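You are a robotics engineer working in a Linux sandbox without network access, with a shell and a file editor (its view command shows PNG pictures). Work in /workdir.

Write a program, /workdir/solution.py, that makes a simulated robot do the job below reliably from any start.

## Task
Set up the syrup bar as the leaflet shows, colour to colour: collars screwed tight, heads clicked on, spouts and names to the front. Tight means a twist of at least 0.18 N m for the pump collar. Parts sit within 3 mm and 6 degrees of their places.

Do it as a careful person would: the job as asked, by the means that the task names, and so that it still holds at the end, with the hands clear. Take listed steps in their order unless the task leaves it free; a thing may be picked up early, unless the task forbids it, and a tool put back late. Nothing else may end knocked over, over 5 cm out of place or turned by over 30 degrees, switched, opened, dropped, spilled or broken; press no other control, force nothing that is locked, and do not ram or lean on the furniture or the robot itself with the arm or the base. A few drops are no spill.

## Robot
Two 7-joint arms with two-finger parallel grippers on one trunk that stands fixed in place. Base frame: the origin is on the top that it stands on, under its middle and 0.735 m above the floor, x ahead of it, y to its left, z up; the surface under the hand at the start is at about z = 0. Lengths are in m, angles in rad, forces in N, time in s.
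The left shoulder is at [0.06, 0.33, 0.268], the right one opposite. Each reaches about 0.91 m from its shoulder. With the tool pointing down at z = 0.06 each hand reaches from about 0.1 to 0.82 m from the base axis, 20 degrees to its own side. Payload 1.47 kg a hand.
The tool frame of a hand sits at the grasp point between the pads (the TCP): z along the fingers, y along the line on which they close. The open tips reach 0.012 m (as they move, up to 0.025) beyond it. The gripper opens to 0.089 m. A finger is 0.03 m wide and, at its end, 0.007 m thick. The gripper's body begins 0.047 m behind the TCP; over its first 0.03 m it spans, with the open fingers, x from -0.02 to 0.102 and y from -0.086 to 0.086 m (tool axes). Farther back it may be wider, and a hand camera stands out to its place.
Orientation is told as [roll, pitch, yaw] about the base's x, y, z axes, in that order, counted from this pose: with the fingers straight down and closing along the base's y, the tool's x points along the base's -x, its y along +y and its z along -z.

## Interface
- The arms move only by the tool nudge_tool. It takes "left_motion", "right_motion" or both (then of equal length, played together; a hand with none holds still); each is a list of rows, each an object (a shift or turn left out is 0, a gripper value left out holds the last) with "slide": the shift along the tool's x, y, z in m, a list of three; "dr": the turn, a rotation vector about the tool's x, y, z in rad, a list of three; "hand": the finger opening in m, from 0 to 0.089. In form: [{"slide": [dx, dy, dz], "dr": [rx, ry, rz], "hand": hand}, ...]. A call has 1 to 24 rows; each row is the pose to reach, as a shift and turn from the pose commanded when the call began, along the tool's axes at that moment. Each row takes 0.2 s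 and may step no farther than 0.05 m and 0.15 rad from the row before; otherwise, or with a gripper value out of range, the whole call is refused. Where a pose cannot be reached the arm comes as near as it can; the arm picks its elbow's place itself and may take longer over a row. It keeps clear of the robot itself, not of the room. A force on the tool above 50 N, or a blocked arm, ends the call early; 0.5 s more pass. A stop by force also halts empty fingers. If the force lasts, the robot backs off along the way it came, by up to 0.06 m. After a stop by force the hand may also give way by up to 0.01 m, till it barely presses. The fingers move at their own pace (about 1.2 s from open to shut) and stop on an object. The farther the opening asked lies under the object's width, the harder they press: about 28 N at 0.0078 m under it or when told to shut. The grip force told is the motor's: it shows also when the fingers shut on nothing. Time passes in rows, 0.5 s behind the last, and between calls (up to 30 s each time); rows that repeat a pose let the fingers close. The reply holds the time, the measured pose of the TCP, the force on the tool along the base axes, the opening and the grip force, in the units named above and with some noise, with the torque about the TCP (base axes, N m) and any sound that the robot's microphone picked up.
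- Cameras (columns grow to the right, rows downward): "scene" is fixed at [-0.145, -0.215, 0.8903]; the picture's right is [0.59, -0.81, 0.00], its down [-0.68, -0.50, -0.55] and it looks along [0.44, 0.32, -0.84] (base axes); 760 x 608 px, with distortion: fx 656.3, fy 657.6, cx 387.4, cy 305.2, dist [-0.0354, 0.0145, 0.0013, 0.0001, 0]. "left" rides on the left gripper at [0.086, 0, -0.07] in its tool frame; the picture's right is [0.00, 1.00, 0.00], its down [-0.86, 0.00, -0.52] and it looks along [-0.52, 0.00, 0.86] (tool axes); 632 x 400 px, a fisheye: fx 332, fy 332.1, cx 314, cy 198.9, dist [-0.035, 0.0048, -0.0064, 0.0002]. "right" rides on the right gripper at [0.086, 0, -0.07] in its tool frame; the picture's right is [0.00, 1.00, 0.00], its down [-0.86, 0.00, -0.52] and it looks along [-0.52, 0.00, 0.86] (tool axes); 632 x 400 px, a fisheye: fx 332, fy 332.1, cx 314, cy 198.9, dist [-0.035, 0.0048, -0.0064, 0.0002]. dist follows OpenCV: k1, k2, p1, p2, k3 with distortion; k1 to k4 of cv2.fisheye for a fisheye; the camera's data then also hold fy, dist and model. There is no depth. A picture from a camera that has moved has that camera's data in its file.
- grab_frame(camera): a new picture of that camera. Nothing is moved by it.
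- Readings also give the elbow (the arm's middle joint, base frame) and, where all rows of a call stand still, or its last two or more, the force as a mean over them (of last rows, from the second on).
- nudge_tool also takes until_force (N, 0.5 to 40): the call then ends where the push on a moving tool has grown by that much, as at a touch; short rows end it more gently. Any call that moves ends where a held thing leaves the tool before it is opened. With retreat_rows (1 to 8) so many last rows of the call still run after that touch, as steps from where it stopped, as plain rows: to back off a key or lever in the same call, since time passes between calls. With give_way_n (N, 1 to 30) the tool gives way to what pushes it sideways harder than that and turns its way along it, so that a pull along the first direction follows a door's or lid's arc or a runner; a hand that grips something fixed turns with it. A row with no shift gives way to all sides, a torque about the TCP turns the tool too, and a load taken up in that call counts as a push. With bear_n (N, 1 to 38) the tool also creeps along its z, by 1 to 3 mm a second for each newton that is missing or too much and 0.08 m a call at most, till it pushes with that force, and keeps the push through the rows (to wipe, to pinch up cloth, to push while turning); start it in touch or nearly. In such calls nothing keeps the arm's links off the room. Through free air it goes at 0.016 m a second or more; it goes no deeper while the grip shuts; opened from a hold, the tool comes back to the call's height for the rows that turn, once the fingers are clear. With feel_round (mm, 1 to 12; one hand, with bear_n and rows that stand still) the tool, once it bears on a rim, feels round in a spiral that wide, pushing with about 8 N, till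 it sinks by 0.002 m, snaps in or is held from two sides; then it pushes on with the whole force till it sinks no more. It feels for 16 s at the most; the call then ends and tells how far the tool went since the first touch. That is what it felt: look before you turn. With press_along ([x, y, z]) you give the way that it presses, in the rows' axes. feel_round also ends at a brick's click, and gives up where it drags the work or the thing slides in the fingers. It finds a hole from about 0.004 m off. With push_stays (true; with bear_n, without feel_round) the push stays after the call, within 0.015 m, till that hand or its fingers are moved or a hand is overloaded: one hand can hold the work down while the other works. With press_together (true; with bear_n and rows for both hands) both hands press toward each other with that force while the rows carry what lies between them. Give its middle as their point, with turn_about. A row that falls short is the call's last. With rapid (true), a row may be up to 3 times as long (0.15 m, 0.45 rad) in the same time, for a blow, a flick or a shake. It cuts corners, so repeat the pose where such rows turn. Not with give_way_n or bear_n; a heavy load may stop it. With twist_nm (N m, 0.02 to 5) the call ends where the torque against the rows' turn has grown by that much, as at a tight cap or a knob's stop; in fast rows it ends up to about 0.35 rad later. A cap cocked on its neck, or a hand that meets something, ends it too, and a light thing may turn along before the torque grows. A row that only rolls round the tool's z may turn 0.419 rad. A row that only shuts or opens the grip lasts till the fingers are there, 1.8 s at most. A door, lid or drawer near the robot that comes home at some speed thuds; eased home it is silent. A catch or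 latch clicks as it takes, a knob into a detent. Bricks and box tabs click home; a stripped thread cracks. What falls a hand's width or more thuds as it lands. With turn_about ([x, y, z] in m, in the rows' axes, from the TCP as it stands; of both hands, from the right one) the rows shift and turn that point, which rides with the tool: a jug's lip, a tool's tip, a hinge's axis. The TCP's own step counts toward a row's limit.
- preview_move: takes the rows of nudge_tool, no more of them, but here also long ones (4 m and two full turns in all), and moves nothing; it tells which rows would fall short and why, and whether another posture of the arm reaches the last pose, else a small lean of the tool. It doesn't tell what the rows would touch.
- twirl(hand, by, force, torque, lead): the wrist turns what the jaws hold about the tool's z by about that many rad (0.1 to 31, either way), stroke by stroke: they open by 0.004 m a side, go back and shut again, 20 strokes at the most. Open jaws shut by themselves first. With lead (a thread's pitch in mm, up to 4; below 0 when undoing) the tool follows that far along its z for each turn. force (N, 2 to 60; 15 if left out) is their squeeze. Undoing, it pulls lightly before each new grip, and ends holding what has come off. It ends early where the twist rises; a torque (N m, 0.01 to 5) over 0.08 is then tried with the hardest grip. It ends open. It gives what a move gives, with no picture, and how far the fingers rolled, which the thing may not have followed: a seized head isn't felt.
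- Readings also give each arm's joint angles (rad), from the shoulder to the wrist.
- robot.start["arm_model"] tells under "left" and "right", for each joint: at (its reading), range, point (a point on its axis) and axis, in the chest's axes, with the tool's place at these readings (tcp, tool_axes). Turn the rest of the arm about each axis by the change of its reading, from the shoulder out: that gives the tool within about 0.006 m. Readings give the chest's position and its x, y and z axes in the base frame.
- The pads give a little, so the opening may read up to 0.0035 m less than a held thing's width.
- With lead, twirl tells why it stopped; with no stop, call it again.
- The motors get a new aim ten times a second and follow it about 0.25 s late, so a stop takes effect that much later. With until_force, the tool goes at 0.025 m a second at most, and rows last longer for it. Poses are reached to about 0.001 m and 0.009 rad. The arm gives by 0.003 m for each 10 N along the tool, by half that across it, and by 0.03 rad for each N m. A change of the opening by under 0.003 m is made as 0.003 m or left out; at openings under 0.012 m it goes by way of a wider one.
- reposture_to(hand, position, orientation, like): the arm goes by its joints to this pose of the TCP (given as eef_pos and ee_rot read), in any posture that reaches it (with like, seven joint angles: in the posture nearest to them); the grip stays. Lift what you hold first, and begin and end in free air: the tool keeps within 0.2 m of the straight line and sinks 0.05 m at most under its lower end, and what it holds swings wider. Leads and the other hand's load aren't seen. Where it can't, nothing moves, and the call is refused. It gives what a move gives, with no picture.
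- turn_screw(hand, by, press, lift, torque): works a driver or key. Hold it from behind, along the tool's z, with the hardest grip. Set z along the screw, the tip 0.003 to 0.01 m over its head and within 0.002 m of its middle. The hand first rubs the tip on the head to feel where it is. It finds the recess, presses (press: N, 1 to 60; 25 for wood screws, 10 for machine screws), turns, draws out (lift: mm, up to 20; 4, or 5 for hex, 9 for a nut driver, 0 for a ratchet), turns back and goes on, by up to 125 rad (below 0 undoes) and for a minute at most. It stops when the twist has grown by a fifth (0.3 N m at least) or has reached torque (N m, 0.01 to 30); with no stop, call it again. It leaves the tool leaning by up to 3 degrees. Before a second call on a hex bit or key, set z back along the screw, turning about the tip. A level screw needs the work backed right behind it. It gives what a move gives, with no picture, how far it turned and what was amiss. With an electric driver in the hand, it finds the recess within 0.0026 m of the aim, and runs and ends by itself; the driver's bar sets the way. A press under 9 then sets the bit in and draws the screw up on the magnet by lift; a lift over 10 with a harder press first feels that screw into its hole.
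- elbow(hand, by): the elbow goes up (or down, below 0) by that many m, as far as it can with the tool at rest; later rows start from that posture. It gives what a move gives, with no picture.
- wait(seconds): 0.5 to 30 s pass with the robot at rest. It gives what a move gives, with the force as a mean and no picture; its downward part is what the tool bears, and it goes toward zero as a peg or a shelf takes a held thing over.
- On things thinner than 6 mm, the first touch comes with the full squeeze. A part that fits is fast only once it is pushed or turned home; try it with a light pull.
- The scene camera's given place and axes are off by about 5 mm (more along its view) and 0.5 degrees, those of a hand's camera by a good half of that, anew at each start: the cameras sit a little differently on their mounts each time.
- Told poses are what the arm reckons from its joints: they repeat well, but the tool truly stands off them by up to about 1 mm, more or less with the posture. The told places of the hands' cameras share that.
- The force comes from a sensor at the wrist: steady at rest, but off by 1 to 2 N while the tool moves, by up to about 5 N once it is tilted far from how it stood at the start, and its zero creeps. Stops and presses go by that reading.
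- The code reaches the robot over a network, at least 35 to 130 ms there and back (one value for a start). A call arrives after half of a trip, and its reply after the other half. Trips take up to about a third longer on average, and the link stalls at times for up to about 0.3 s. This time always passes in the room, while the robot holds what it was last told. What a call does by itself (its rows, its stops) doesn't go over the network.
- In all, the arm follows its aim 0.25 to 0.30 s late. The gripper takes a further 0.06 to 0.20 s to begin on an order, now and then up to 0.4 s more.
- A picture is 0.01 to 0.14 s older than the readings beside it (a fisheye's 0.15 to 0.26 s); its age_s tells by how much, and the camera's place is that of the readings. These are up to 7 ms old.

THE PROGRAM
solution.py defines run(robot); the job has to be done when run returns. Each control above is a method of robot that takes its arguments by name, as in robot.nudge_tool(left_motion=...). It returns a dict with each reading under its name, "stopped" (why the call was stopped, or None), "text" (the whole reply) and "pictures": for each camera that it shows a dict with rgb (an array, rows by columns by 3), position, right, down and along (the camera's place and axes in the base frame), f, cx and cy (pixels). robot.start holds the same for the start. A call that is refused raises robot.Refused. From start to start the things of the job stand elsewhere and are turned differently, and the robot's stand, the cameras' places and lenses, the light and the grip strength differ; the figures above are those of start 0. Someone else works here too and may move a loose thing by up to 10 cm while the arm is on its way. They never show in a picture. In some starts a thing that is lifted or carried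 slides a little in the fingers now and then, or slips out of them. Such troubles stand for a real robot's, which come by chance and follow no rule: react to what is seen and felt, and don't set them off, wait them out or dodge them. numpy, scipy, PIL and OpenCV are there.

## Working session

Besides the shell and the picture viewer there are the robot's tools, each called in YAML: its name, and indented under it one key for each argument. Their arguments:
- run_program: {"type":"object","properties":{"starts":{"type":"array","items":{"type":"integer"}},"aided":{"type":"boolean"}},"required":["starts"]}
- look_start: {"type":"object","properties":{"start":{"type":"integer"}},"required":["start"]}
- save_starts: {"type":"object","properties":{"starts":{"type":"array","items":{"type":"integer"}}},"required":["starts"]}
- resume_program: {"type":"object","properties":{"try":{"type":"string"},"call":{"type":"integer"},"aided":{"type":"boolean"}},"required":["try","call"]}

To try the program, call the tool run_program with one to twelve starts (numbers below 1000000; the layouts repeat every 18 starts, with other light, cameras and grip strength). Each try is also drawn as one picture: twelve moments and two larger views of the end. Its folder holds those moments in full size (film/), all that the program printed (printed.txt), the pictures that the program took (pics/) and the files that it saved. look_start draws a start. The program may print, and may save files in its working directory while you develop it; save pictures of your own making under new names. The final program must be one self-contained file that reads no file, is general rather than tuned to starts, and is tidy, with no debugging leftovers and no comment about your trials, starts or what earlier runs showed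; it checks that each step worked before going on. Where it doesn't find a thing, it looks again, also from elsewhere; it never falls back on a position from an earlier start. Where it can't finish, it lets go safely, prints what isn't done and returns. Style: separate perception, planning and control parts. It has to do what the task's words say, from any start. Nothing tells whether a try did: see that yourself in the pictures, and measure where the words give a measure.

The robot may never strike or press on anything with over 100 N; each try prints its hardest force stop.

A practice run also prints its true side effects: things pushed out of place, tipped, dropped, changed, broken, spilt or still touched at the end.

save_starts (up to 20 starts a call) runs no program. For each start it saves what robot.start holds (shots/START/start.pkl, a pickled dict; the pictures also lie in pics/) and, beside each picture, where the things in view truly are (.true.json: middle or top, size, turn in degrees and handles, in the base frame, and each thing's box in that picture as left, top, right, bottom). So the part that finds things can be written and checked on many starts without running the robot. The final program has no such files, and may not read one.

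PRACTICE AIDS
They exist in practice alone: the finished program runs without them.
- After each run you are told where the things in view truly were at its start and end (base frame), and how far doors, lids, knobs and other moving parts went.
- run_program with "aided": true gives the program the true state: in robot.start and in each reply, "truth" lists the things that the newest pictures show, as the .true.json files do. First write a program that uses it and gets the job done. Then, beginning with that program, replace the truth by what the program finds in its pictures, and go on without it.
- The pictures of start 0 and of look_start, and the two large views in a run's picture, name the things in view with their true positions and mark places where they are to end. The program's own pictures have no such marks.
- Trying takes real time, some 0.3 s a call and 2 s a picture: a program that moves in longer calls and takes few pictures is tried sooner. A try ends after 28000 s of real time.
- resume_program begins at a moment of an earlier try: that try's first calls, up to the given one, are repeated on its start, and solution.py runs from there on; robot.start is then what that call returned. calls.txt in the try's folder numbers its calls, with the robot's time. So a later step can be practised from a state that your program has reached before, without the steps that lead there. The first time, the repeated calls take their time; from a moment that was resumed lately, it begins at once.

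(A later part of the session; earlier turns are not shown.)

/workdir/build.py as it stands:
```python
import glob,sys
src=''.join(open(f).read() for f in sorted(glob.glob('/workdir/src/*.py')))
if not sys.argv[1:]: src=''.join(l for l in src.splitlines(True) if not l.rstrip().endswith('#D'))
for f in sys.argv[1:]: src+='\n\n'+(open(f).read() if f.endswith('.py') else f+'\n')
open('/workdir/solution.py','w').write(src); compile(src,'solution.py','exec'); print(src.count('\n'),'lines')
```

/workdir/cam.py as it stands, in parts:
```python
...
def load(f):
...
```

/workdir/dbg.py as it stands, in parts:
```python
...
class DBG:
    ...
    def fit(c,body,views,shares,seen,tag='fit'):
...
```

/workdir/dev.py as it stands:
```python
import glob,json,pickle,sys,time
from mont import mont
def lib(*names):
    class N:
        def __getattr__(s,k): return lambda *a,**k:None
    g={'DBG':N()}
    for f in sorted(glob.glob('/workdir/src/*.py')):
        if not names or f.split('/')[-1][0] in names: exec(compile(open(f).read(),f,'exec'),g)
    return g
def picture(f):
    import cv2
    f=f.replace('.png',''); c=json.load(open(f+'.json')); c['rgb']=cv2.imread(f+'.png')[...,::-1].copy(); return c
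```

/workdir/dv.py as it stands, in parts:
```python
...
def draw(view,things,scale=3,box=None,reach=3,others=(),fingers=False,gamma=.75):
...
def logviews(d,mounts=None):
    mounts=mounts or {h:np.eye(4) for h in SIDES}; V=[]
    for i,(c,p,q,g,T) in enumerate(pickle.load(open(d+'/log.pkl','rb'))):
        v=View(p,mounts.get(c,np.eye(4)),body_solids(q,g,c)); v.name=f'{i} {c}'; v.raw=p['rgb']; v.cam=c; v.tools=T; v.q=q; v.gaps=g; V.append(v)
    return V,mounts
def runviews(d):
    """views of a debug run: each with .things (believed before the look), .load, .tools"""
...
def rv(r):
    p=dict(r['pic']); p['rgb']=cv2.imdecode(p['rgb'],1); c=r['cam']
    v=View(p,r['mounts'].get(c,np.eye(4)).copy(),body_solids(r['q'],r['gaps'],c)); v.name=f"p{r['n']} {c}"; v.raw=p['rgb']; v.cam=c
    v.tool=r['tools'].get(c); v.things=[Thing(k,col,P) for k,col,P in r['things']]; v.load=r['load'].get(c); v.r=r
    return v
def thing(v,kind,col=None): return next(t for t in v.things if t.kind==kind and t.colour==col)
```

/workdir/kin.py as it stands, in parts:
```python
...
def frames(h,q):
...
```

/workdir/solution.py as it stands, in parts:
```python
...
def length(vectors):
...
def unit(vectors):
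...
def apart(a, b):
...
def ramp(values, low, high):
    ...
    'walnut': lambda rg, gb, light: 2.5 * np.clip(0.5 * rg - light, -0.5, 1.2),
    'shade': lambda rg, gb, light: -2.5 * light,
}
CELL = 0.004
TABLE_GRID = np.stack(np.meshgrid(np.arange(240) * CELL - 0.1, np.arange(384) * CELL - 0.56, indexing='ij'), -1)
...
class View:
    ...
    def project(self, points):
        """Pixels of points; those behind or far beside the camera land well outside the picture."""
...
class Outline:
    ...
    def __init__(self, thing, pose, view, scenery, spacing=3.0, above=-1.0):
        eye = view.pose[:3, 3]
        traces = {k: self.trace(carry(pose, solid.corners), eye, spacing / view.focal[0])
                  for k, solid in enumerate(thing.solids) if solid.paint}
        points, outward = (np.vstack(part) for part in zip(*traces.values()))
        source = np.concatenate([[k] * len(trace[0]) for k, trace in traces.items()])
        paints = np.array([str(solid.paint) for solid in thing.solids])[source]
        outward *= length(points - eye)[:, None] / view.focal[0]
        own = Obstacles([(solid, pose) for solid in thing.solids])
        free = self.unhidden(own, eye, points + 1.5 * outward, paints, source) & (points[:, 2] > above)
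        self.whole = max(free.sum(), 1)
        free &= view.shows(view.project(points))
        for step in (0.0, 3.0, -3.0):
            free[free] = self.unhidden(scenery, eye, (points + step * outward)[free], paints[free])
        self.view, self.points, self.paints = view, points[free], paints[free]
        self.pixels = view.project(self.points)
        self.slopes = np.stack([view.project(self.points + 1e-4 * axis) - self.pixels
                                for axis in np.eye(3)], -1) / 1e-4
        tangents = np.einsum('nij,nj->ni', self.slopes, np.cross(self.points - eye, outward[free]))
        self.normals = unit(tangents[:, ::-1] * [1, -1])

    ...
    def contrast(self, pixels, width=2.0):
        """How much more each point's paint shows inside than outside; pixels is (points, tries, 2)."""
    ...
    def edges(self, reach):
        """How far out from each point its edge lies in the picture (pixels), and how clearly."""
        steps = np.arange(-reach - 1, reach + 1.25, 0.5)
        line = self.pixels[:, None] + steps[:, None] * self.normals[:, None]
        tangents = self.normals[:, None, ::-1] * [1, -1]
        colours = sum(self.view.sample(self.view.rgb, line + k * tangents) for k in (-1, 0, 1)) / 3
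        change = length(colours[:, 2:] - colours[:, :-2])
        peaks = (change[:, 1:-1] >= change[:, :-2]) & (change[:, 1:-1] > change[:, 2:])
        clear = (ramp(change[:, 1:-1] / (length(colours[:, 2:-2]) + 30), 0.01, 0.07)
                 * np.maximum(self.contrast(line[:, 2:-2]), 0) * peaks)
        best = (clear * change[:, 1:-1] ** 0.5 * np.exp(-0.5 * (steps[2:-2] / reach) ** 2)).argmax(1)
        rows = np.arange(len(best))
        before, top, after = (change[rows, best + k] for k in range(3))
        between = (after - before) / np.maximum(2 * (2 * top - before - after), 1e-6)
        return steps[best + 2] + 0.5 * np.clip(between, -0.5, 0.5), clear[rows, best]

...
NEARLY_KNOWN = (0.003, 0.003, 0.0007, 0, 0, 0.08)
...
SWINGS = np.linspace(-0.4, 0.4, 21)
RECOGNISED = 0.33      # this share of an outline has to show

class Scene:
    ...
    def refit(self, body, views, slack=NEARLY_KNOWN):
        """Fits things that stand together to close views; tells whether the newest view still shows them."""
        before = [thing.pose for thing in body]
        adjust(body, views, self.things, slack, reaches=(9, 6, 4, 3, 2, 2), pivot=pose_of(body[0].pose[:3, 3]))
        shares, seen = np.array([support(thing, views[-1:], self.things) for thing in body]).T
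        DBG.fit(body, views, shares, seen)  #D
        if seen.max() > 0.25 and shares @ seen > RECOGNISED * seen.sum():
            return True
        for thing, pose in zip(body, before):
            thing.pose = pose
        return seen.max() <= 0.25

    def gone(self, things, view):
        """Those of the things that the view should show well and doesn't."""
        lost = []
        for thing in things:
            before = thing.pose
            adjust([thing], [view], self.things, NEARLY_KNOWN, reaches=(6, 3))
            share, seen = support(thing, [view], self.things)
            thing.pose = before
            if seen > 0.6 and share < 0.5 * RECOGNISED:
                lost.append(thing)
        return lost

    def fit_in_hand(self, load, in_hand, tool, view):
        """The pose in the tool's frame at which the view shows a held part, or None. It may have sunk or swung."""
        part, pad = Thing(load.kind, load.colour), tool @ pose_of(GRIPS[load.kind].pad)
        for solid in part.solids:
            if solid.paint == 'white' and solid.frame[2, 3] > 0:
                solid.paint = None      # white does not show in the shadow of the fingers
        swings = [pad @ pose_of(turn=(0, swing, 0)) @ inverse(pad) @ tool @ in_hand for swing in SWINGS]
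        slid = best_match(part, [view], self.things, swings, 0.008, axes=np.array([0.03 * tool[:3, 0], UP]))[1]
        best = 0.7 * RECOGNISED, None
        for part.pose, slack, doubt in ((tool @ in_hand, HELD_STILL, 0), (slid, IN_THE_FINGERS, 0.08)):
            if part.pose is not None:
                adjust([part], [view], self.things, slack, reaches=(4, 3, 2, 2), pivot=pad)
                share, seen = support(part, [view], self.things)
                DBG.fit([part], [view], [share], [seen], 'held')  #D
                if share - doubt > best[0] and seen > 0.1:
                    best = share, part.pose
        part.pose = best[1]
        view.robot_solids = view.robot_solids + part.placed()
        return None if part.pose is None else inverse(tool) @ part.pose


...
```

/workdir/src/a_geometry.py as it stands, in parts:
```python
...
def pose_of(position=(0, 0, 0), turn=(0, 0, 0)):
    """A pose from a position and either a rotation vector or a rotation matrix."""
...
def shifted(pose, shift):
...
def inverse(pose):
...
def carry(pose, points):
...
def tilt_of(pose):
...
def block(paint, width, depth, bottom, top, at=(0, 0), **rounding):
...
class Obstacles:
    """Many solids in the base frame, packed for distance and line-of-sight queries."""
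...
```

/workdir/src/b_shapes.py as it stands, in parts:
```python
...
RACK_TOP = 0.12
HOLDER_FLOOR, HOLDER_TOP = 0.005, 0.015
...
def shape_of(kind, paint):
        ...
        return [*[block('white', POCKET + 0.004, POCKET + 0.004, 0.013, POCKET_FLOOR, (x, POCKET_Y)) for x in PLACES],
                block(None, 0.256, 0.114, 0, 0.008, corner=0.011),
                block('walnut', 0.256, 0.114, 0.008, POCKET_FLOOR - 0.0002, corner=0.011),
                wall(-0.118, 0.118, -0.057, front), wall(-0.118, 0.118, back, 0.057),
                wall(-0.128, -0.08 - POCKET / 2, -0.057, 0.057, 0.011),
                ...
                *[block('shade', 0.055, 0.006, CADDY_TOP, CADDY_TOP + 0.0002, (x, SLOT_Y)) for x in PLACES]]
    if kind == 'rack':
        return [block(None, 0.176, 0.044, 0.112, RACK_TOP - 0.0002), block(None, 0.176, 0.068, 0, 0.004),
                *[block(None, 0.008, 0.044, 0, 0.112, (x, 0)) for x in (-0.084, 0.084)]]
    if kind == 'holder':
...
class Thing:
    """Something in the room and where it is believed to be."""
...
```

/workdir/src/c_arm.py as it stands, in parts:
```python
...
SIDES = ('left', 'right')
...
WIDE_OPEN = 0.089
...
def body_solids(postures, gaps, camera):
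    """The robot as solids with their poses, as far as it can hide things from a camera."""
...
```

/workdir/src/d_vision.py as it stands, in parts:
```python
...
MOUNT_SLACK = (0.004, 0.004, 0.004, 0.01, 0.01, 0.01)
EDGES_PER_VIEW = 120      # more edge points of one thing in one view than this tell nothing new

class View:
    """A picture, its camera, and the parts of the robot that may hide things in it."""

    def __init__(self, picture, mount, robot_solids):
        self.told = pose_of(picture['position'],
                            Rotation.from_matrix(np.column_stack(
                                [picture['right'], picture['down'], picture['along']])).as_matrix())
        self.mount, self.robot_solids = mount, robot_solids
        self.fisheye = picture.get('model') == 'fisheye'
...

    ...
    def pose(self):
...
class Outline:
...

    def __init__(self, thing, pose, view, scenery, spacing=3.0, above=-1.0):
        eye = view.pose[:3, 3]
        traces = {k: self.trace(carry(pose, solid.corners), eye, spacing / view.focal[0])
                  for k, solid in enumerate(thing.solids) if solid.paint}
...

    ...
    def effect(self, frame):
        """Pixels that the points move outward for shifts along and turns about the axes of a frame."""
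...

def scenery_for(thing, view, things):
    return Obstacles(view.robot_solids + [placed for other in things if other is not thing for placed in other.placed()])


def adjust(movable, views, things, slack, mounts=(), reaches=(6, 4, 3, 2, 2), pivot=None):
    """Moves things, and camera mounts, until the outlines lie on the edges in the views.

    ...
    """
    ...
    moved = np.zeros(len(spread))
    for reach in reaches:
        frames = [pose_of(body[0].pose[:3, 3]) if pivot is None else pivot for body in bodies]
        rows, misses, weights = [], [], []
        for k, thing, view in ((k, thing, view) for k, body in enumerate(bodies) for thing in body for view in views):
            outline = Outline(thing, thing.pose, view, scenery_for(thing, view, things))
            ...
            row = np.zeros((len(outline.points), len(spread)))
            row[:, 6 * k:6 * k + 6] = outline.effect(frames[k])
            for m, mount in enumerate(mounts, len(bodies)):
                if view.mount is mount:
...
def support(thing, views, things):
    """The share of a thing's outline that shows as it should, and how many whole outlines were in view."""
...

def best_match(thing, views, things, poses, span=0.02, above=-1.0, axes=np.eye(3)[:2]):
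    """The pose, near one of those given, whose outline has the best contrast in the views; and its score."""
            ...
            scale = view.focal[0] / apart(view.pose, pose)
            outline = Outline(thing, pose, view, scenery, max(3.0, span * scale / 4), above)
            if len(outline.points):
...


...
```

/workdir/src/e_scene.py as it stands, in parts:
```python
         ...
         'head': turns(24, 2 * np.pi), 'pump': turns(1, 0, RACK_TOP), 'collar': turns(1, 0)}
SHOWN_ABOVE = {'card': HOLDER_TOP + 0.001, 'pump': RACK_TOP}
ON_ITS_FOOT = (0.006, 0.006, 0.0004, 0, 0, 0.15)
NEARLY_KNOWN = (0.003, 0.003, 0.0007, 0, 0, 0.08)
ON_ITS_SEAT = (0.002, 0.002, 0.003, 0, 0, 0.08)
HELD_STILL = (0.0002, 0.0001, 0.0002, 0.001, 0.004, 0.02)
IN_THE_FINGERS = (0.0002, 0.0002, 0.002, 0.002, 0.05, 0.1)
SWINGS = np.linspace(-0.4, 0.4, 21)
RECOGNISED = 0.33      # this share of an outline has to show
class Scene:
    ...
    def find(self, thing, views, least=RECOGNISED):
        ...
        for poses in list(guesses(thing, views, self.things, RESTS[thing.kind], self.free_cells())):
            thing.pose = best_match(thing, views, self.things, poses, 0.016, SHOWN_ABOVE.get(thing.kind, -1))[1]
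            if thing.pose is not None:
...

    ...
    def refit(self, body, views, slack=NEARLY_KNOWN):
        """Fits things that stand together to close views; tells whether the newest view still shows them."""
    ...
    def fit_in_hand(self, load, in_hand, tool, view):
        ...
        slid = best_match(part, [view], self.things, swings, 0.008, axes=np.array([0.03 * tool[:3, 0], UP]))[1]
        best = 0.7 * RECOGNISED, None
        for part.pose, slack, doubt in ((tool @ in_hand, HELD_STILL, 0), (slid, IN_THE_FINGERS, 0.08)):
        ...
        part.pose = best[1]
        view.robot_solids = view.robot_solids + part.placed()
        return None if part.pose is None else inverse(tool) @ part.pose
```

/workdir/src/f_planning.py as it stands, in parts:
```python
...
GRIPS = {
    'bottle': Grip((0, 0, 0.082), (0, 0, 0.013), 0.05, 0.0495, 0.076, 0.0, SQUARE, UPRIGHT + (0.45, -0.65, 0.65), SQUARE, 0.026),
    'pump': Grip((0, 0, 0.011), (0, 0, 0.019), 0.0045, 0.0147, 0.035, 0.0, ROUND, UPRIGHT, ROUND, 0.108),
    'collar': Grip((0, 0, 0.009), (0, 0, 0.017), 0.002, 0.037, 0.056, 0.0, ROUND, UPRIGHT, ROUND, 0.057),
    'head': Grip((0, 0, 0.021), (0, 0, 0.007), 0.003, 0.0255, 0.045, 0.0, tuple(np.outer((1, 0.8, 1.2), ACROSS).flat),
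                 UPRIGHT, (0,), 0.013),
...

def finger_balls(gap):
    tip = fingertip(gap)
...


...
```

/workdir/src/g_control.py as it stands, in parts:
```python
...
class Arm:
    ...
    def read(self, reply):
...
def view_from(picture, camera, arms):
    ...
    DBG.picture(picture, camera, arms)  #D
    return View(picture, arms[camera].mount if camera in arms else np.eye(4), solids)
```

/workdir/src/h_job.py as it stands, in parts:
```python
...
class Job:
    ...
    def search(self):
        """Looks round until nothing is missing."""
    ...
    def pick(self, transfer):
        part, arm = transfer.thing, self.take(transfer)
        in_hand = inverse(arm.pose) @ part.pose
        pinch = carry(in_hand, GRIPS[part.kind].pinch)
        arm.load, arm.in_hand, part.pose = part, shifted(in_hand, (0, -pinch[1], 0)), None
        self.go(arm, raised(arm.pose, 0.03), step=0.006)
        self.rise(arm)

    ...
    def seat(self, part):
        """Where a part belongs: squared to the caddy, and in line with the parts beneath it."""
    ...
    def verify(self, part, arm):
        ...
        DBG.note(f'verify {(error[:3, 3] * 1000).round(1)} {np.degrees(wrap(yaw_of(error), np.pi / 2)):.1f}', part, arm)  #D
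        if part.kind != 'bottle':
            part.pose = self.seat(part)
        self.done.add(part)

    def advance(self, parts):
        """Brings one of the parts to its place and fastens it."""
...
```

View /workdir/v/a.png

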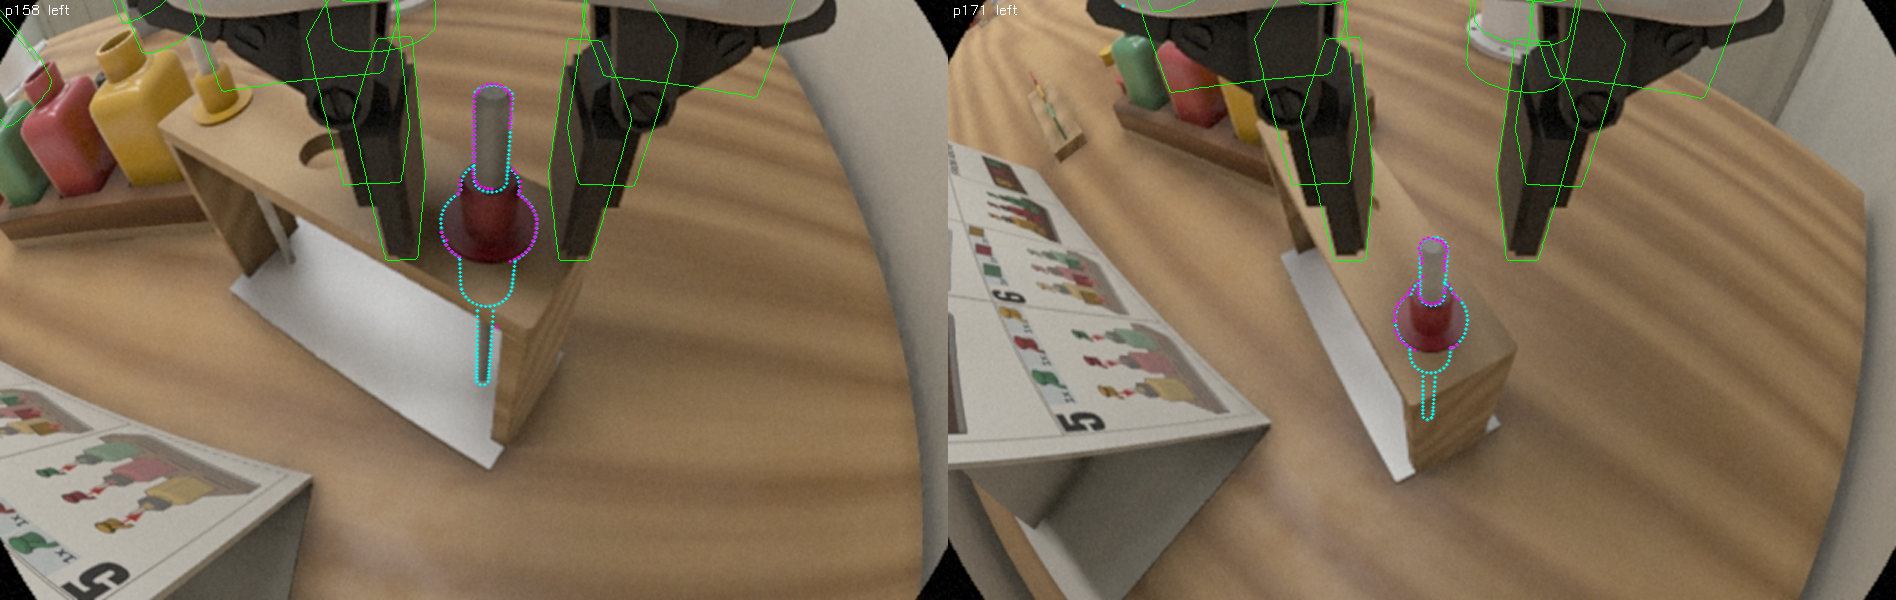

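```bash
cd /workdir; cat > ed.py <<'EOF'
def sub(f,a,b,n=1):
    import glob; f=glob.glob(f'src/{f}_*')[0] if len(f)==1 else f
    s=open(f).read(); assert s.count(a)==n,(f,a,s.count(a)); open(f,'w').write(s.replace(a,b))
def between(f,a,b,new):
    import glob; f=glob.glob(f'src/{f}_*')[0] if len(f)==1 else f
    s=open(f).read(); assert s.count(a)==1,(f,a,s.count(a)); i=s.index(a); j=s.index(b,i+1) if b else len(s); open(f,'w').write(s[:i]+new+s[j:])
EOF
python3 - <<'EOF'
from ed import *
sub('e',"SHOWN_ABOVE = {'card': HOLDER_TOP + 0.001, 'pump': RACK_TOP}\n","")
sub('e',"0.016, SHOWN_ABOVE.get(thing.kind, -1))[1]","0.016)[1]")
sub('d',"EDGES_PER_VIEW = 120      # more edge points of one thing in one view than this tell nothing new",
"EDGES_PER_VIEW = 25      # more edge points of one thing in one view than this tell nothing new\nSHOWN_ABOVE = {'card': HOLDER_TOP + 0.001, 'pump': RACK_TOP}      # where they stand upright")
sub('d',"spacing=3.0, above=-1.0):\n        eye = view.pose[:3, 3]\n","spacing=3.0):\n        eye, above = view.pose[:3, 3], SHOWN_ABOVE.get(thing.kind, -1) if tilt_of(pose) < 0.5 else -1\n")
sub('d',"span=0.02, above=-1.0, axes","span=0.02, axes")
sub('d',"max(3.0, span * scale / 4), above)","max(3.0, span * scale / 4))")
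sub('d',"""    def __init__(self, picture, mount, robot_solids):
""","""    def __init__(self, picture, mount, robot_solids, fingertips=None):
""")
sub('d',"self.mount, self.robot_solids = mount, robot_solids","self.mount, self.robot_solids, self.fingertips = mount, robot_solids, fingertips")
sub('d',"""def scenery_for(thing, view, things):
""","""def scenery_for(thing, view, things):
    if thing is not None and thing is view.fingertips:
        return Obstacles([])
""")
sub('d',"""    for reach in reaches:
        frames""","""    sights = [(k, thing, view) for k, body in enumerate(bodies) for thing in body for view in views]
    sights += [(None, view.fingertips, view) for view in views if mounts and view.fingertips]
    for reach in reaches:
        frames""")
sub('d',"for k, thing, view in ((k, thing, view) for k, body in enumerate(bodies) for thing in body for view in views):","for k, thing, view in sights:")
sub('d',"            row[:, 6 * k:6 * k + 6] = outline.effect(frames[k])\n","            if k is not None:\n                row[:, 6 * k:6 * k + 6] = outline.effect(frames[k])\n")
sub('b',"    if kind == 'rack':\n","""    if kind == 'fingertips':
        return [block('shade', width, thick, back, tip, (0, sign * y)) for sign in (-1, 1)
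                for width, thick, y, back, tip in ((0.0276, 0.002, 0.0453, -0.012, 0.0096), (0.029, 0.006, 0.0493, -0.004, 0.0107))]
    if kind == 'rack':
""")
between('g',"    return View(picture, arms[camera]",None,"""    if camera not in arms:
        return View(picture, np.eye(4), solids)
    arm = arms[camera]
    return View(picture, arm.mount, solids, Thing('fingertips', pose=arm.pose) if arm.gap > WIDE_OPEN - 0.001 else None)
""")
# heights
sub('e',"NEARLY_KNOWN = (0.003, 0.003, 0.0007, 0, 0, 0.08)","NEARLY_KNOWN = (0.003, 0.003, 0.0002, 0, 0, 0.08)")
sub('e',"ON_ITS_FOOT = (0.006, 0.006, 0.0004, 0, 0, 0.15)","ON_ITS_FOOT = (0.006, 0.006, 0, 0, 0, 0.15)")
sub('e',"NEARLY_KNOWN = (0.003, 0.003, 0.0002, 0, 0, 0.08)","NEARLY_KNOWN = (0.003, 0.003, 0, 0, 0, 0.08)")
sub('e',"HELD_STILL = (0.0002, 0.0001, 0.0002, 0.001, 0.004, 0.02)\n","")
between('e',"        best = 0.7 * RECOGNISED, None","        view.robot_solids = view","""        part.pose = tool @ in_hand
        best = support(part, [view], self.things)[0], part.pose
        DBG.fit([part], [view], [best[0]], [0], 'held')  #D
        if slid is not None:
            part.pose = slid
            adjust([part], [view], self.things, IN_THE_FINGERS[:5] + (0.2 * (part.kind == 'head'),), reaches=(4, 3, 2, 2), pivot=pad)
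            share = support(part, [view], self.things)[0]
            DBG.fit([part], [view], [share], [0], 'slid') if share > best[0] + 0.03 else 0  #D
            if share > best[0] + 0.08:
                best = share, part.pose
        part.pose = best[1] if best[0] > 0.6 * RECOGNISED else None
""")
sub('h',"""        in_hand = inverse(arm.pose) @ part.pose
        pinch = carry(in_hand, GRIPS[part.kind].pinch)
        arm.load, arm.in_hand, part.pose = part, shifted(in_hand, (0, -pinch[1], 0)), None
""","""        arm.load, arm.in_hand, part.pose = part, gripped(part.kind, inverse(arm.pose) @ part.pose, transfer.grasp), None
""")
sub('f',"def finger_balls(gap):",'''def gripped(kind, seen, grasp):
    """The pose in the tool's frame of a part that was seen there, once the pads have centred and squared it."""
    in_hand = pose_of(seen[:3, 3], grasp[:3, :3].T) if kind == 'bottle' else seen
    return shifted(in_hand, (carry(seen, GRIPS[kind].pinch) * [1, 0, 1]) - carry(in_hand, GRIPS[kind].pinch))


def finger_balls(gap):''')
sub('h',"""        if part.kind != 'bottle':
            part.pose = self.seat(part)
""","""        part.pose = self.seat(part)
        if part.kind == 'bottle':
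            self.scene.refit([part], [view])
""")
sub('dv.py',"body_solids(r['q'],r['gaps'],c)); v.name=f\"p","body_solids(r['q'],r['gaps'],c),Thing('fingertips',pose=r['tools'][c]) if c in SIDES and r['gaps'][c]>.088 else None); v.name=f\"p")
sub('dv.py',"body_solids(q,g,c)); v.name=f'{i}","body_solids(q,g,c),Thing('fingertips',pose=T[c]) if c in SIDES and g[c]>.088 else None); v.name=f'{i}")
EOF
cat /tmp/r14.sh; bash /tmp/r14.sh
```

```text
cd /workdir; export OMP_NUM_THREADS=1 OPENBLAS_NUM_THREADS=1; (python3 e14.py 012_start0 014_start4 014_start7 > /tmp/a.txt 2>&1 &  python3 e14.py 014_start10 014_start13 > /tmp/b.txt 2>&1; wait); cat /tmp/a.txt /tmp/b.txt
 cad:0.70/1.3/0 bot:0.81/1.3/0 bot:0.87/1.8/1 bot:0.72/1.4/1 car:0.80/0.6/0 car:0.79/0.9/0 car:0.73/0.7/1 hea:0.83/1.0/0 hea:0.88/0.4/1 hea:0.86/0.8/0 pum:0.62/1.0/0 pum:0.93/1.0/0 pum:0.92/0.9/0 col:0.55/0.7/0 col:0.55/0.6/0 col:0.50/0.7/0
012_start0 times [ 2.6  0.9 18.9] walls [array([ 0.72, -0.06]), array([0.07, 0.78]), None] [array([-0.1,  1.5, -2.6]), array([-2.5,  1.4, -1.4])]
 cad:0.70/0.9/0 bot:0.74/0.8/1 bot:0.73/1.7/6 bot:0.72/0.3/1 car:0.72/1.5/1 car:0.64/1.2/0 car:0.70/1.8/1 hea:0.73/1.0/0 hea:0.81/0.8/1 hea:0.82/1.8/1 pum:0.55/0.6/0 pum:0.86/0.5/0 pum:0.85/0.6/0 col:0.52/1.0/0 col:0.49/0.6/0 col:0.50/0.7/0
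014_start4 times [ 2.1  0.8 18.4] walls [array([ 0.73, -0.05]), array([0.07, 0.77]), None] [array([-1.7,  1.2, -4.5]), array([ 0.4,  0. , -4.4])]
 cad:0.70/0.5/0 bot:0.68/1.3/0 bot:0.76/1.2/1 bot:0.75/1.3/0 car:0.80/0.5/0 car:0.72/1.2/1 car:0.72/0.3/0 hea:0.77/0.7/0 hea:0.77/0.8/0 hea:0.85/1.0/0 pum:0.61/0.9/0 pum:0.84/0.8/0 pum:0.85/1.3/0 col:0.56/0.5/0 col:0.56/0.4/0 col:0.48/1.1/0
014_start7 times [ 2.1  0.8 18.1] walls [array([ 0.68, -0.02]), array([0.05, 0.77]), None] [array([-1.9,  3.4, -1.5]), array([-0.1, -0. ,  5. ])]
 cad:0.66/0.1/0 bot:0.73/0.2/1 bot:0.86/1.7/1 bot:0.72/0.1/0 car:0.73/0.7/0 car:0.68/0.1/0 car:0.74/0.4/0 hea:0.74/0.4/0 hea:0.86/0.8/0 hea:0.89/0.6/0 pum:0.60/0.6/0 pum:0.86/0.5/0 pum:0.90/0.2/0 col:0.52/0.5/0 col:0.54/0.1/0 col:0.57/0.4/0
014_start10 times [ 2.5  0.9 18. ] walls [array([0.75, 0.03]), array([-0.01,  0.8 ]), None] [array([-1.4,  5.4,  0.1]), array([-1.9,  1. ,  2.7])]
 cad:0.74/0.9/0 bot:0.78/0.5/1 bot:0.82/1.2/2 bot:0.68/0.6/0 car:0.70/1.3/0 car:0.60/1.3/0 car:0.61/0.9/0 hea:0.74/0.7/0 hea:0.85/0.9/0 hea:0.86/1.0/1 pum:0.58/0.4/0 pum:0.79/0.5/0 pum:0.78/0.3/0 col:0.50/1.1/0 col:0.45/0.9/0 col:0.43/1.4/0
014_start13 times [ 2.   0.8 18.6] walls [array([ 0.71, -0.02]), array([0.02, 0.66]), None] [array([-3.1,  1.1, -3.7]), array([-0.5,  1.8,  0.6])]
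```

```bash
cd /workdir; python3 build.py dbg.py 'DBG.STOP=3'
```

```text
1586 lines
```

run_program:
  starts: [16,3]
  aided: true

```text
start 16: the program ran to its end; ended at 422 s after 230 calls; force stops 0; side effects: none; picture: runs/017_start16/film.png
truly, at the start (base frame, m): syrup caddy middle [0.347, 0.163, 0.02], turned -88.0 degrees; yellow syrup bottle middle [0.318, 0.468, 0.061], turned -37.0 degrees; yellow syrup pump middle [0.429, 0.349, 0.088], turned -120.0 degrees; yellow name card middle [0.428, -0.124, 0.028], turned -103.0 degrees; red syrup bottle middle [0.233, 0.477, 0.061], turned -43.0 degrees; red syrup pump middle [0.491, 0.456, 0.088], turned -120.0 degrees; red name card middle [0.41, -0.202, 0.028], turned -103.0 degrees; green syrup bottle middle [0.205, 0.201, 0.061], turned -159.0 degrees; green syrup pump middle [0.46, 0.402, 0.088], turned -120.0 degrees; green name card middle [0.445, -0.046, 0.028], turned -103.0 degrees; pump collar middle [0.163, 0.014, 0.009], turned -69.0 degrees; yellow pump head middle [0.293, -0.159, 0.012], turned -75.0 degrees; pump collar middle [0.17, -0.052, 0.009], turned -10.0 degrees; red pump head middle [0.331, -0.031, 0.012], turned -115.0 degrees; pump collar middle [0.214, -0.192, 0.009], turned -121.0 degrees; green pump head middle [0.235, -0.073, 0.012], turned -119.0 degrees
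truly, at the end (base frame, m): syrup caddy middle [0.347, 0.163, 0.02], turned -88.0 degrees; yellow syrup bottle middle [0.363, 0.244, 0.075], turned -88.0 degrees; yellow syrup pump middle [0.363, 0.245, 0.104], turned -149.0 degrees; yellow name card middle [0.428, -0.124, 0.028], turned -103.0 degrees; red syrup bottle middle [0.364, 0.164, 0.075], turned -178.0 degrees; red syrup pump middle [0.491, 0.456, 0.088], turned -120.0 degrees; red name card middle [0.41, -0.202, 0.028], turned -103.0 degrees; green syrup bottle middle [0.368, 0.085, 0.075], turned -178.0 degrees; green syrup pump middle [0.368, 0.085, 0.104], turned -148.0 degrees; green name card middle [0.445, -0.046, 0.028], turned -103.0 degrees; pump collar middle [0.163, 0.014, 0.009], turned -69.0 degrees; yellow pump head middle [0.293, -0.159, 0.012], turned -75.0 degrees; pump collar middle [0.17, -0.052, 0.009], turned -10.0 degrees; red pump head middle [0.331, -0.031, 0.012], turned -115.0 degrees; pump collar middle [0.214, -0.192, 0.009], turned -121.0 degrees; green pump head middle [0.235, -0.073, 0.012], turned -119.0 degrees
Trying again: not where it was: yellow pump
Trying again: not where it was: red pump
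Trying again: not where it was: red pump
Stopped: debug stop
done 5 pictures 57 cpu 44

start 3: the program ran to its end; ended at 354 s after 190 calls; force stops 0; side effects: none; picture: runs/017_start3/film.png
truly, at the start (base frame, m): syrup caddy middle [0.417, 0.164, 0.02], turned -82.0 degrees; yellow syrup bottle middle [0.196, 0.308, 0.061], turned -9.0 degrees; yellow syrup pump middle [0.401, 0.359, 0.088], turned -110.0 degrees; yellow name card middle [0.423, -0.155, 0.028], turned -96.0 degrees; red syrup bottle middle [0.278, 0.513, 0.061], turned -34.0 degrees; red syrup pump middle [0.444, 0.476, 0.088], turned -110.0 degrees; red name card middle [0.415, -0.234, 0.028], turned -96.0 degrees; green syrup bottle middle [0.211, 0.151, 0.061], turned 81.0 degrees; green syrup pump middle [0.423, 0.418, 0.088], turned -110.0 degrees; green name card middle [0.432, -0.075, 0.028], turned -96.0 degrees; pump collar middle [0.243, 0.016, 0.009], turned -16.0 degrees; yellow pump head middle [0.28, -0.096, 0.012], turned -21.0 degrees; pump collar middle [0.17, -0.027, 0.009], turned 99.0 degrees; red pump head middle [0.331, -0.029, 0.012], turned -108.0 degrees; pump collar middle [0.16, -0.149, 0.009], turned -104.0 degrees; green pump head middle [0.351, -0.103, 0.012], turned -82.0 degrees
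truly, at the end (base frame, m): syrup caddy middle [0.417, 0.164, 0.02], turned -82.0 degrees; yellow syrup bottle middle [0.424, 0.245, 0.075], turned -82.0 degrees; yellow syrup pump middle [0.424, 0.246, 0.104], turned -132.0 degrees; yellow name card middle [0.423, -0.155, 0.028], turned -96.0 degrees; red syrup bottle middle [0.436, 0.167, 0.075], turned -82.0 degrees; red syrup pump middle [0.444, 0.476, 0.088], turned -110.0 degrees; red name card middle [0.415, -0.234, 0.028], turned -96.0 degrees; green syrup bottle middle [0.446, 0.087, 0.075], turned 8.0 degrees; green syrup pump middle [0.423, 0.418, 0.088], turned -110.0 degrees; green name card middle [0.432, -0.075, 0.028], turned -96.0 degrees; pump collar middle [0.243, 0.016, 0.009], turned -16.0 degrees; yellow pump head middle [0.28, -0.096, 0.012], turned -21.0 degrees; pump collar middle [0.17, -0.027, 0.009], turned 99.0 degrees; red pump head middle [0.331, -0.029, 0.012], turned -108.0 degrees; pump collar middle [0.16, -0.149, 0.009], turned -104.0 degrees; green pump head middle [0.351, -0.103, 0.012], turned -82.0 degrees
Trying again: not where it was: red pump
Trying again: not where it was: yellow pump
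Trying again: not where it was: red pump
Stopped: debug stop
done 4 pictures 49 cpu 45
```

```bash
cd /workdir; for r in 017_start16 017_start3; do ./lg $r | grep -E "down|verify" | cut -c1-60 | tr '\n' ';'; echo; ./lg $r | grep -B1 TROUBLE | grep -v '^--'; done; cat > x.py <<'EOF'
from dv import *
import re
ims=[]
for run in ('017_start16','017_start3'):
    R=runviews(run)
    for l in open(f'runs/{run}/log.txt'):
        m=re.search(r'p(\d+) +TROUBLE.*was: (\w+) (\w+)',l)
        if m:
            v=rv(R[int(m[1])]); t=thing(v,m[3],m[2]); print(support(t,[v],v.things)); ims.append(draw(v,[t],scale=3,box=480,others=[x for x in v.things if x is not t],fingers=True))
cv2.imwrite('v/a.png',np.vstack([np.hstack(ims[:3]),np.hstack(ims[3:6])]))
EOF
python3 x.py
```

```text
 131 p18 down -0.6 True yellow bottle l [363.6 244.4 109.2] ; 135 p19 verify [-0.2 0.9 -1.9] -1.7 yellow bottle l [362.9 ; 182 p24 down 0.2 True red bottle l [364.8 160.9 109.3] F [-; 186 p25 verify [ 0.4 -0.1 0.1] 1.1 red bottle l [364.1 161.; 243 p30 down -0.6 True green bottle r [368.1 85. 109.3] F [; 247 p31 verify [ 0.9 0.6 -1.1] 1.4 green bottle r [367.7 84; 295 p36 down -0.0 True green pump l [368. 85. 165.8] F [-0.; 299 p37 verify [-0.4 -0.4 0.3] -30.0 green pump l [367.7 85; 370 p47 down -0.1 True yellow pump l [363.8 244.5 165.5] F ; 374 p48 verify [-0. 0.1 -0.3] -30.0 yellow pump l [363.2 24;
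 318 p40 fit yellow pump 0.30/1.00 [428.9 348.9 120. ] 1.5 0.0 err [-0.1 -0.1 -0. ] true -120.0 0
 318 p40 TROUBLE not where it was: yellow pump
 393 p51 fit red pump 0.22/1.00 [491.5 456.3 120. ] 1.3 0.0 err [0.5 0.3 0. ] true -120.0 0
 393 p51 TROUBLE not where it was: red pump
 422 p56 fit red pump 0.17/1.00 [491.6 456.3 120. ] -0.3 0.0 err [ 0.6 0.3 -0. ] true -120.0 0
 422 p56 TROUBLE not where it was: red pump
 137 p18 down 0.0 True red bottle l [436.3 166.8 109. ] F [ ; 141 p19 verify [-0. -0.2 -0.6] 0.7 red bottle l [435.7 167.; 185 p24 down 0.1 True green bottle l [446.7 82.7 108.6] F [; 189 p25 verify [0.1 0.2 0.3] -0.7 green bottle l [446.2 82.; 235 p30 down -0.1 True yellow bottle l [424. 243.1 108.4] F; 239 p31 verify [ 0.9 0.3 -1. ] -0.5 yellow bottle l [424. 2; 338 p45 down -0.2 True yellow pump l [424. 245.5 166.1] F [; 342 p46 verify [-0.5 0.3 -0.5] -30.0 yellow pump l [423.7 2;
 260 p34 fit red pump 0.30/1.00 [444. 475.4 120. ] -0.6 0.0 err [-0. -0.6 -0. ] true -110.0 0
 260 p34 TROUBLE not where it was: red pump
 286 p38 fit yellow pump 0.33/1.00 [401.5 359.2 120. ] 1.8 0.0 err [ 0.5 0.2 -0. ] true -110.0 0
 286 p38 TROUBLE not where it was: yellow pump
 354 p48 fit red pump 0.27/1.00 [444.2 475.6 120. ] 0.0 0.0 err [ 0.2 -0.4 -0. ] true -110.0 0
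 354 p48 TROUBLE not where it was: red pump
(np.float64(0.3024492459937483), np.float64(1.0))
(np.float64(0.22047268782585766), np.float64(1.0))
(np.float64(0.18072328090657602), np.float64(1.0))
(np.float64(0.29302607503574285), np.float64(1.0))
(np.float64(0.33103639618332587), np.float64(1.0))
(np.float64(0.2658019127905948), np.float64(1.0))
```

View /workdir/v/a.png

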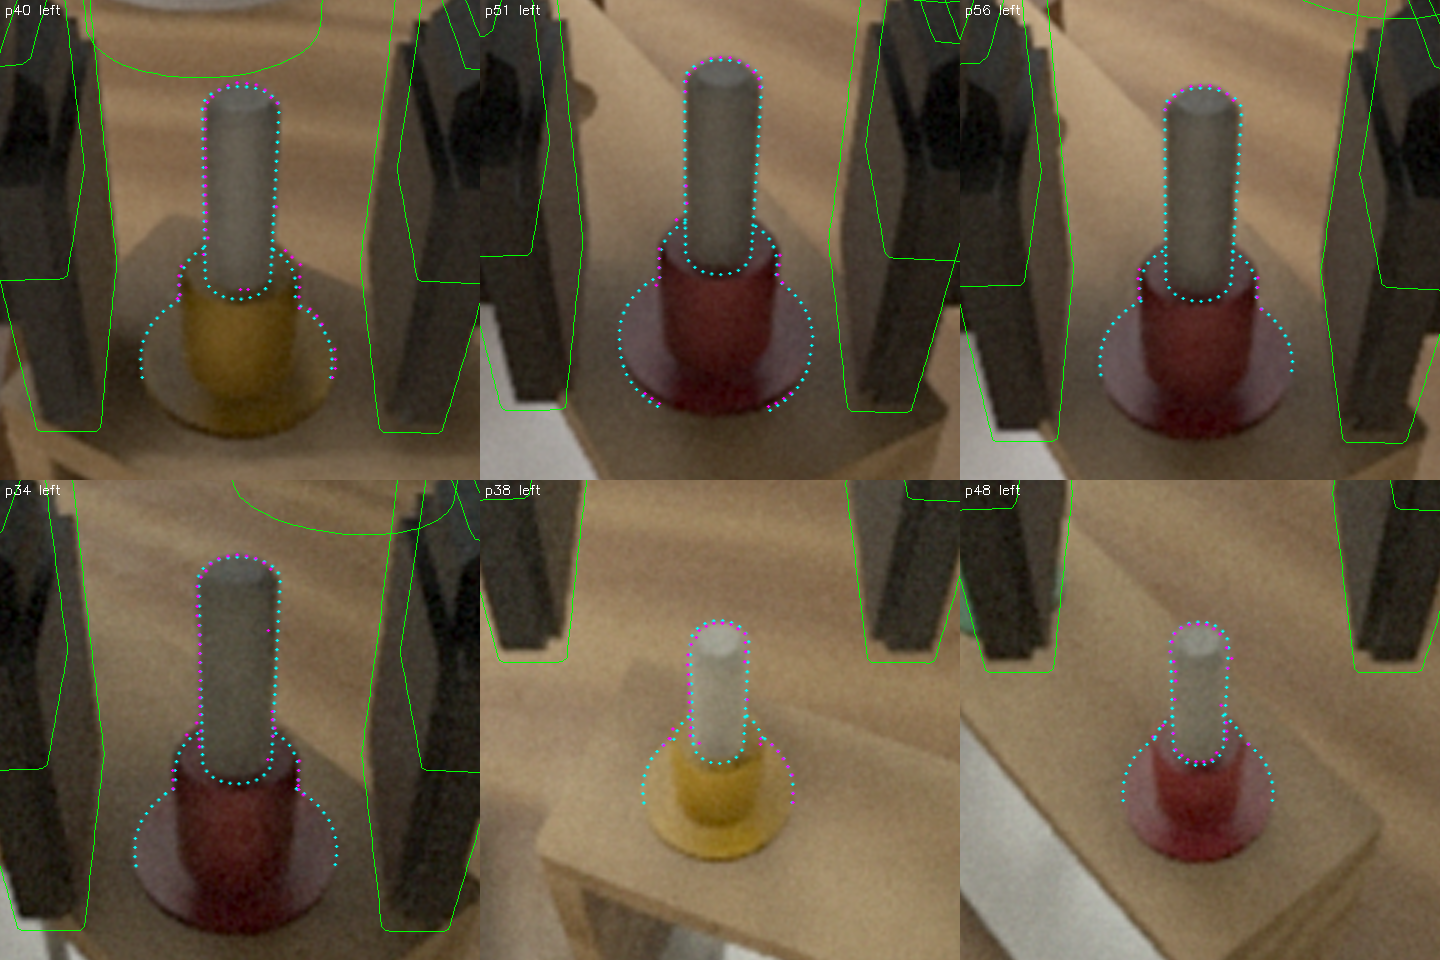

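```bash
cd /workdir; ls -l --time-style=full-iso runs/017_start*/{log.txt,solution.py,film.png} | cut -c40-; ls runs/017_start16/pics | wc -l; python3 - <<'EOF'
from ed import *
sub('d',"'pump': RACK_TOP} ","'pump': RACK_TOP - 0.001} ")
sub('d',"    'shade': lambda rg, gb, light: -2.5 * light,\n","    'shade': lambda rg, gb, light: -2.5 * light,\n    'any': lambda rg, gb, light: 0 * light,\n")
sub('d',"""                 * np.maximum(self.contrast(line[:, 2:-2]), 0) * peaks)
""","""                 * np.maximum(self.contrast(line[:, 2:-2]), 0.4 * self.close[:, None] * (reach <= 3)) * peaks)
""")
sub('d',"""        self.pixels = view.project(self.points)
""","""        self.close = ramp(-length(self.points - eye), -0.25, -0.19)      # from near by, an edge of any colour tells
        self.pixels = view.project(self.points)
""")
sub('e',"solid.paint = None  ","solid.paint = 'any' ")
sub('e',"shares @ seen > RECOGNISED * seen.sum()","shares @ seen > STILL_THERE * seen.sum()")
sub('e',"share < 0.5 * RECOGNISED","share < 0.6 * STILL_THERE")
sub('e',"best[0] > 0.6 * RECOGNISED","best[0] > STILL_THERE")
sub('e',"RECOGNISED = 0.33      # this share of an outline has to show","RECOGNISED, STILL_THERE = 0.33, 0.24      # the shares of an outline that have to show")
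EOF
cat > x.py <<'EOF'
from dv import *
rng=np.random.default_rng(0)
for run in ('017_start16','017_start3'):
    R=runviews(run); out=[]; neg=[]
    for r in R[14:]:
        v=rv(r)
        for t in v.things:
            if t.pose is not None and t.kind in('pump','bottle') and apart(t.pose,v.tool)<.12:
                a,b=support(t,[v],v.things)
                if b>.25:
                    out.append(f'{t.colour[0]}{t.kind[0]}{a:.2f}'); t.pose=shifted(t.pose,(*(.02*unit(rng.normal(size=2))),0)); p=t.pose
                    adjust([t],[v],v.things,NEARLY_KNOWN,reaches=(9,6,4,3,2,2)); neg.append(f'{support(t,[v],v.things)[0]:.2f}')
    print(*out); print(*neg)
EOF
python3 x.py
```

```text
1-01 00:00:00.000000000 +0000 runs/017_start16/film.png
1-03 15:54:10.347633688 +0000 runs/017_start16/log.txt
1-03 15:38:34.276282639 +0000 runs/017_start16/solution.py
1-01 00:00:00.000000000 +0000 runs/017_start3/film.png
1-03 15:51:31.458422752 +0000 runs/017_start3/log.txt
1-03 15:38:34.629713711 +0000 runs/017_start3/solution.py
114
yb0.66 rb0.66 gb0.50 yp0.51 rp0.95 gp0.78 yp0.62 rp0.92 gp0.68 gp0.59 yp0.49 yp0.47 yp0.48 yp0.47 yp0.65 rp0.52 rp0.44 rp0.50 rp0.45
0.13 0.10 0.04 0.19 0.03 0.07 0.56 0.06 0.09 0.14 0.05 0.08 0.09 0.12 0.11 0.06 0.16 0.12 0.09
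rb0.48 gb0.48 yb0.59 yp0.60 rp0.45 rp0.44 yp0.45 gp0.86 yp0.47 gp0.89 yp0.47 gp0.80 yp0.56 rp0.38
0.23 0.08 0.11 0.24 0.14 0.21 0.08 0.11 0.07 0.08 0.10 0.07 0.16 0.08
```

```bash
cd /workdir; python3 - <<'EOF'
from ed import *
sub('e',"RECOGNISED, STILL_THERE = 0.33, 0.24","RECOGNISED, STILL_THERE = 0.33, 0.28")
sub('e',"best[0] > STILL_THERE","best[0] > 0.8 * STILL_THERE")
sub('e',"share < 0.6 * STILL_THERE","share < 0.5 * STILL_THERE")
EOF
sed -n 1,25p e11.py; python3 -c "
import pickle; r=pickle.load(open('room.pkl','rb')); print(type(r), r[0] if not isinstance(r,dict) else list(r.items())[0])"; head -5 runs/017_start3/calls.txt | cut -c1-150
```

```text
from dv import *
from truth import truth
ROOM=pickle.load(open('room.pkl','rb'))
for s in map(int,sys.argv[1:]):
    T=[from_truth(t) for t in truth(s)]; R=racks(T); F=R+[Thing(k,None,p) for k,p in zip(('leaflet','wall','wall'),ROOM[s])]; A=T+F
    caddy=[t for t in T if t.kind=='caddy'][0]; out=''; t0=time.time(); now={h:high_posture(h,0,.3,.4) for h in SIDES}
    def slid(t,r):
        global out
        if r: out+=f' [{t.kind} {r[0].pick.side[0]}{r[0].price:.1f} d{apart(t.pose,r[1]):.2f} a{wrap(yaw_of(r[1])-yaw_of(t.pose)):.1f}]'; t.pose=r[1]
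    slid(caddy,plan_slide(caddy,A,now,lambda P:card_price(P,F[1:],now),(0,.04,.07),(0,-.25,.25,-.5,.5)))
    for kind in SEAT_HEIGHTS:
        P=[t for t in T if t.kind==kind]; P.sort(key=lambda t:COLOURS.index(t.colour) if t.colour else 0); out+=' |'
        if kind=='card': slid(R[0],plan_slide(R[0],A,now,lambda Q:card_price(caddy.pose,F[1:]+[Thing('rack',None,Q)],now),(.04,.08,.12),(0,)))
        for p,c in zip(P,COLOURS): p.colour=c
        while P:
            B=[b for b in (plan_transfer(p,seat_of(kind,p.colour,caddy.pose),A,now) for p in P) if b]
            if not B: out+=' FAIL'; break
            b=min(B,key=lambda b:b.price); p=b.thing; P.remove(p); side=b.pick.side; g=b.grasp; lean=np.arcsin(g[2,0])
            out+=f' {side[0]}{b.price:.1f}'+(f'/{lean:.2f}' if abs(lean-GRIPS[kind].leans[0])>.01 else '')
            rest=[t for t in A if t is not p]
            for r,riding in ((b.pick,finger_balls(GRIPS[kind].opening)),(b.put,finger_balls(GRIPS[kind].width)+load_balls(p,inverse(g)))):
                pl=plan_travel(side,r.postures,rest,riding,now)
                if pl is None: out+='NOPATH'
                elif pl[0]: now[other(side)]=pl[0][-1]
                now[side]=r.postures[-1]
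<class 'dict'> (0, [array([[-9.19430061e-02,  9.95764271e-01, -2.62294999e-16,
         5.31162832e-01],
       [-9.95764271e-01, -9.19430061e-02, -3.06676761e-18,
         1.51639270e-01],
       [-2.71699683e-17,  2.60902021e-16,  1.00000000e+00,
         3.96952328e-15],
       [ 0.00000000e+00,  0.00000000e+00,  0.00000000e+00,
         1.00000000e+00]]), array([[-0.09584575,  0.9953962 ,  0.        ,  0.71668526],
       [-0.9953962 , -0.09584575, -0.        , -0.06900894],
       [-0.        ,  0.        ,  1.        ,  0.        ],
       [ 0.        ,  0.        ,  0.        ,  1.        ]]), array([[ 0.9945219 ,  0.10452846,  0.        ,  0.08027786],
       [-0.10452846,  0.9945219 ,  0.        ,  0.76379282],
       [ 0.        ,  0.        ,  1.        ,  0.        ],
       [ 0.        ,  0.        ,  0.        ,  1.        ]])])
1 3.7 s nudge_tool
2 4.5 s nudge_tool
3 8.8 s reposture_to
4 9.8 s wait
5 9.9 s grab_frame
```

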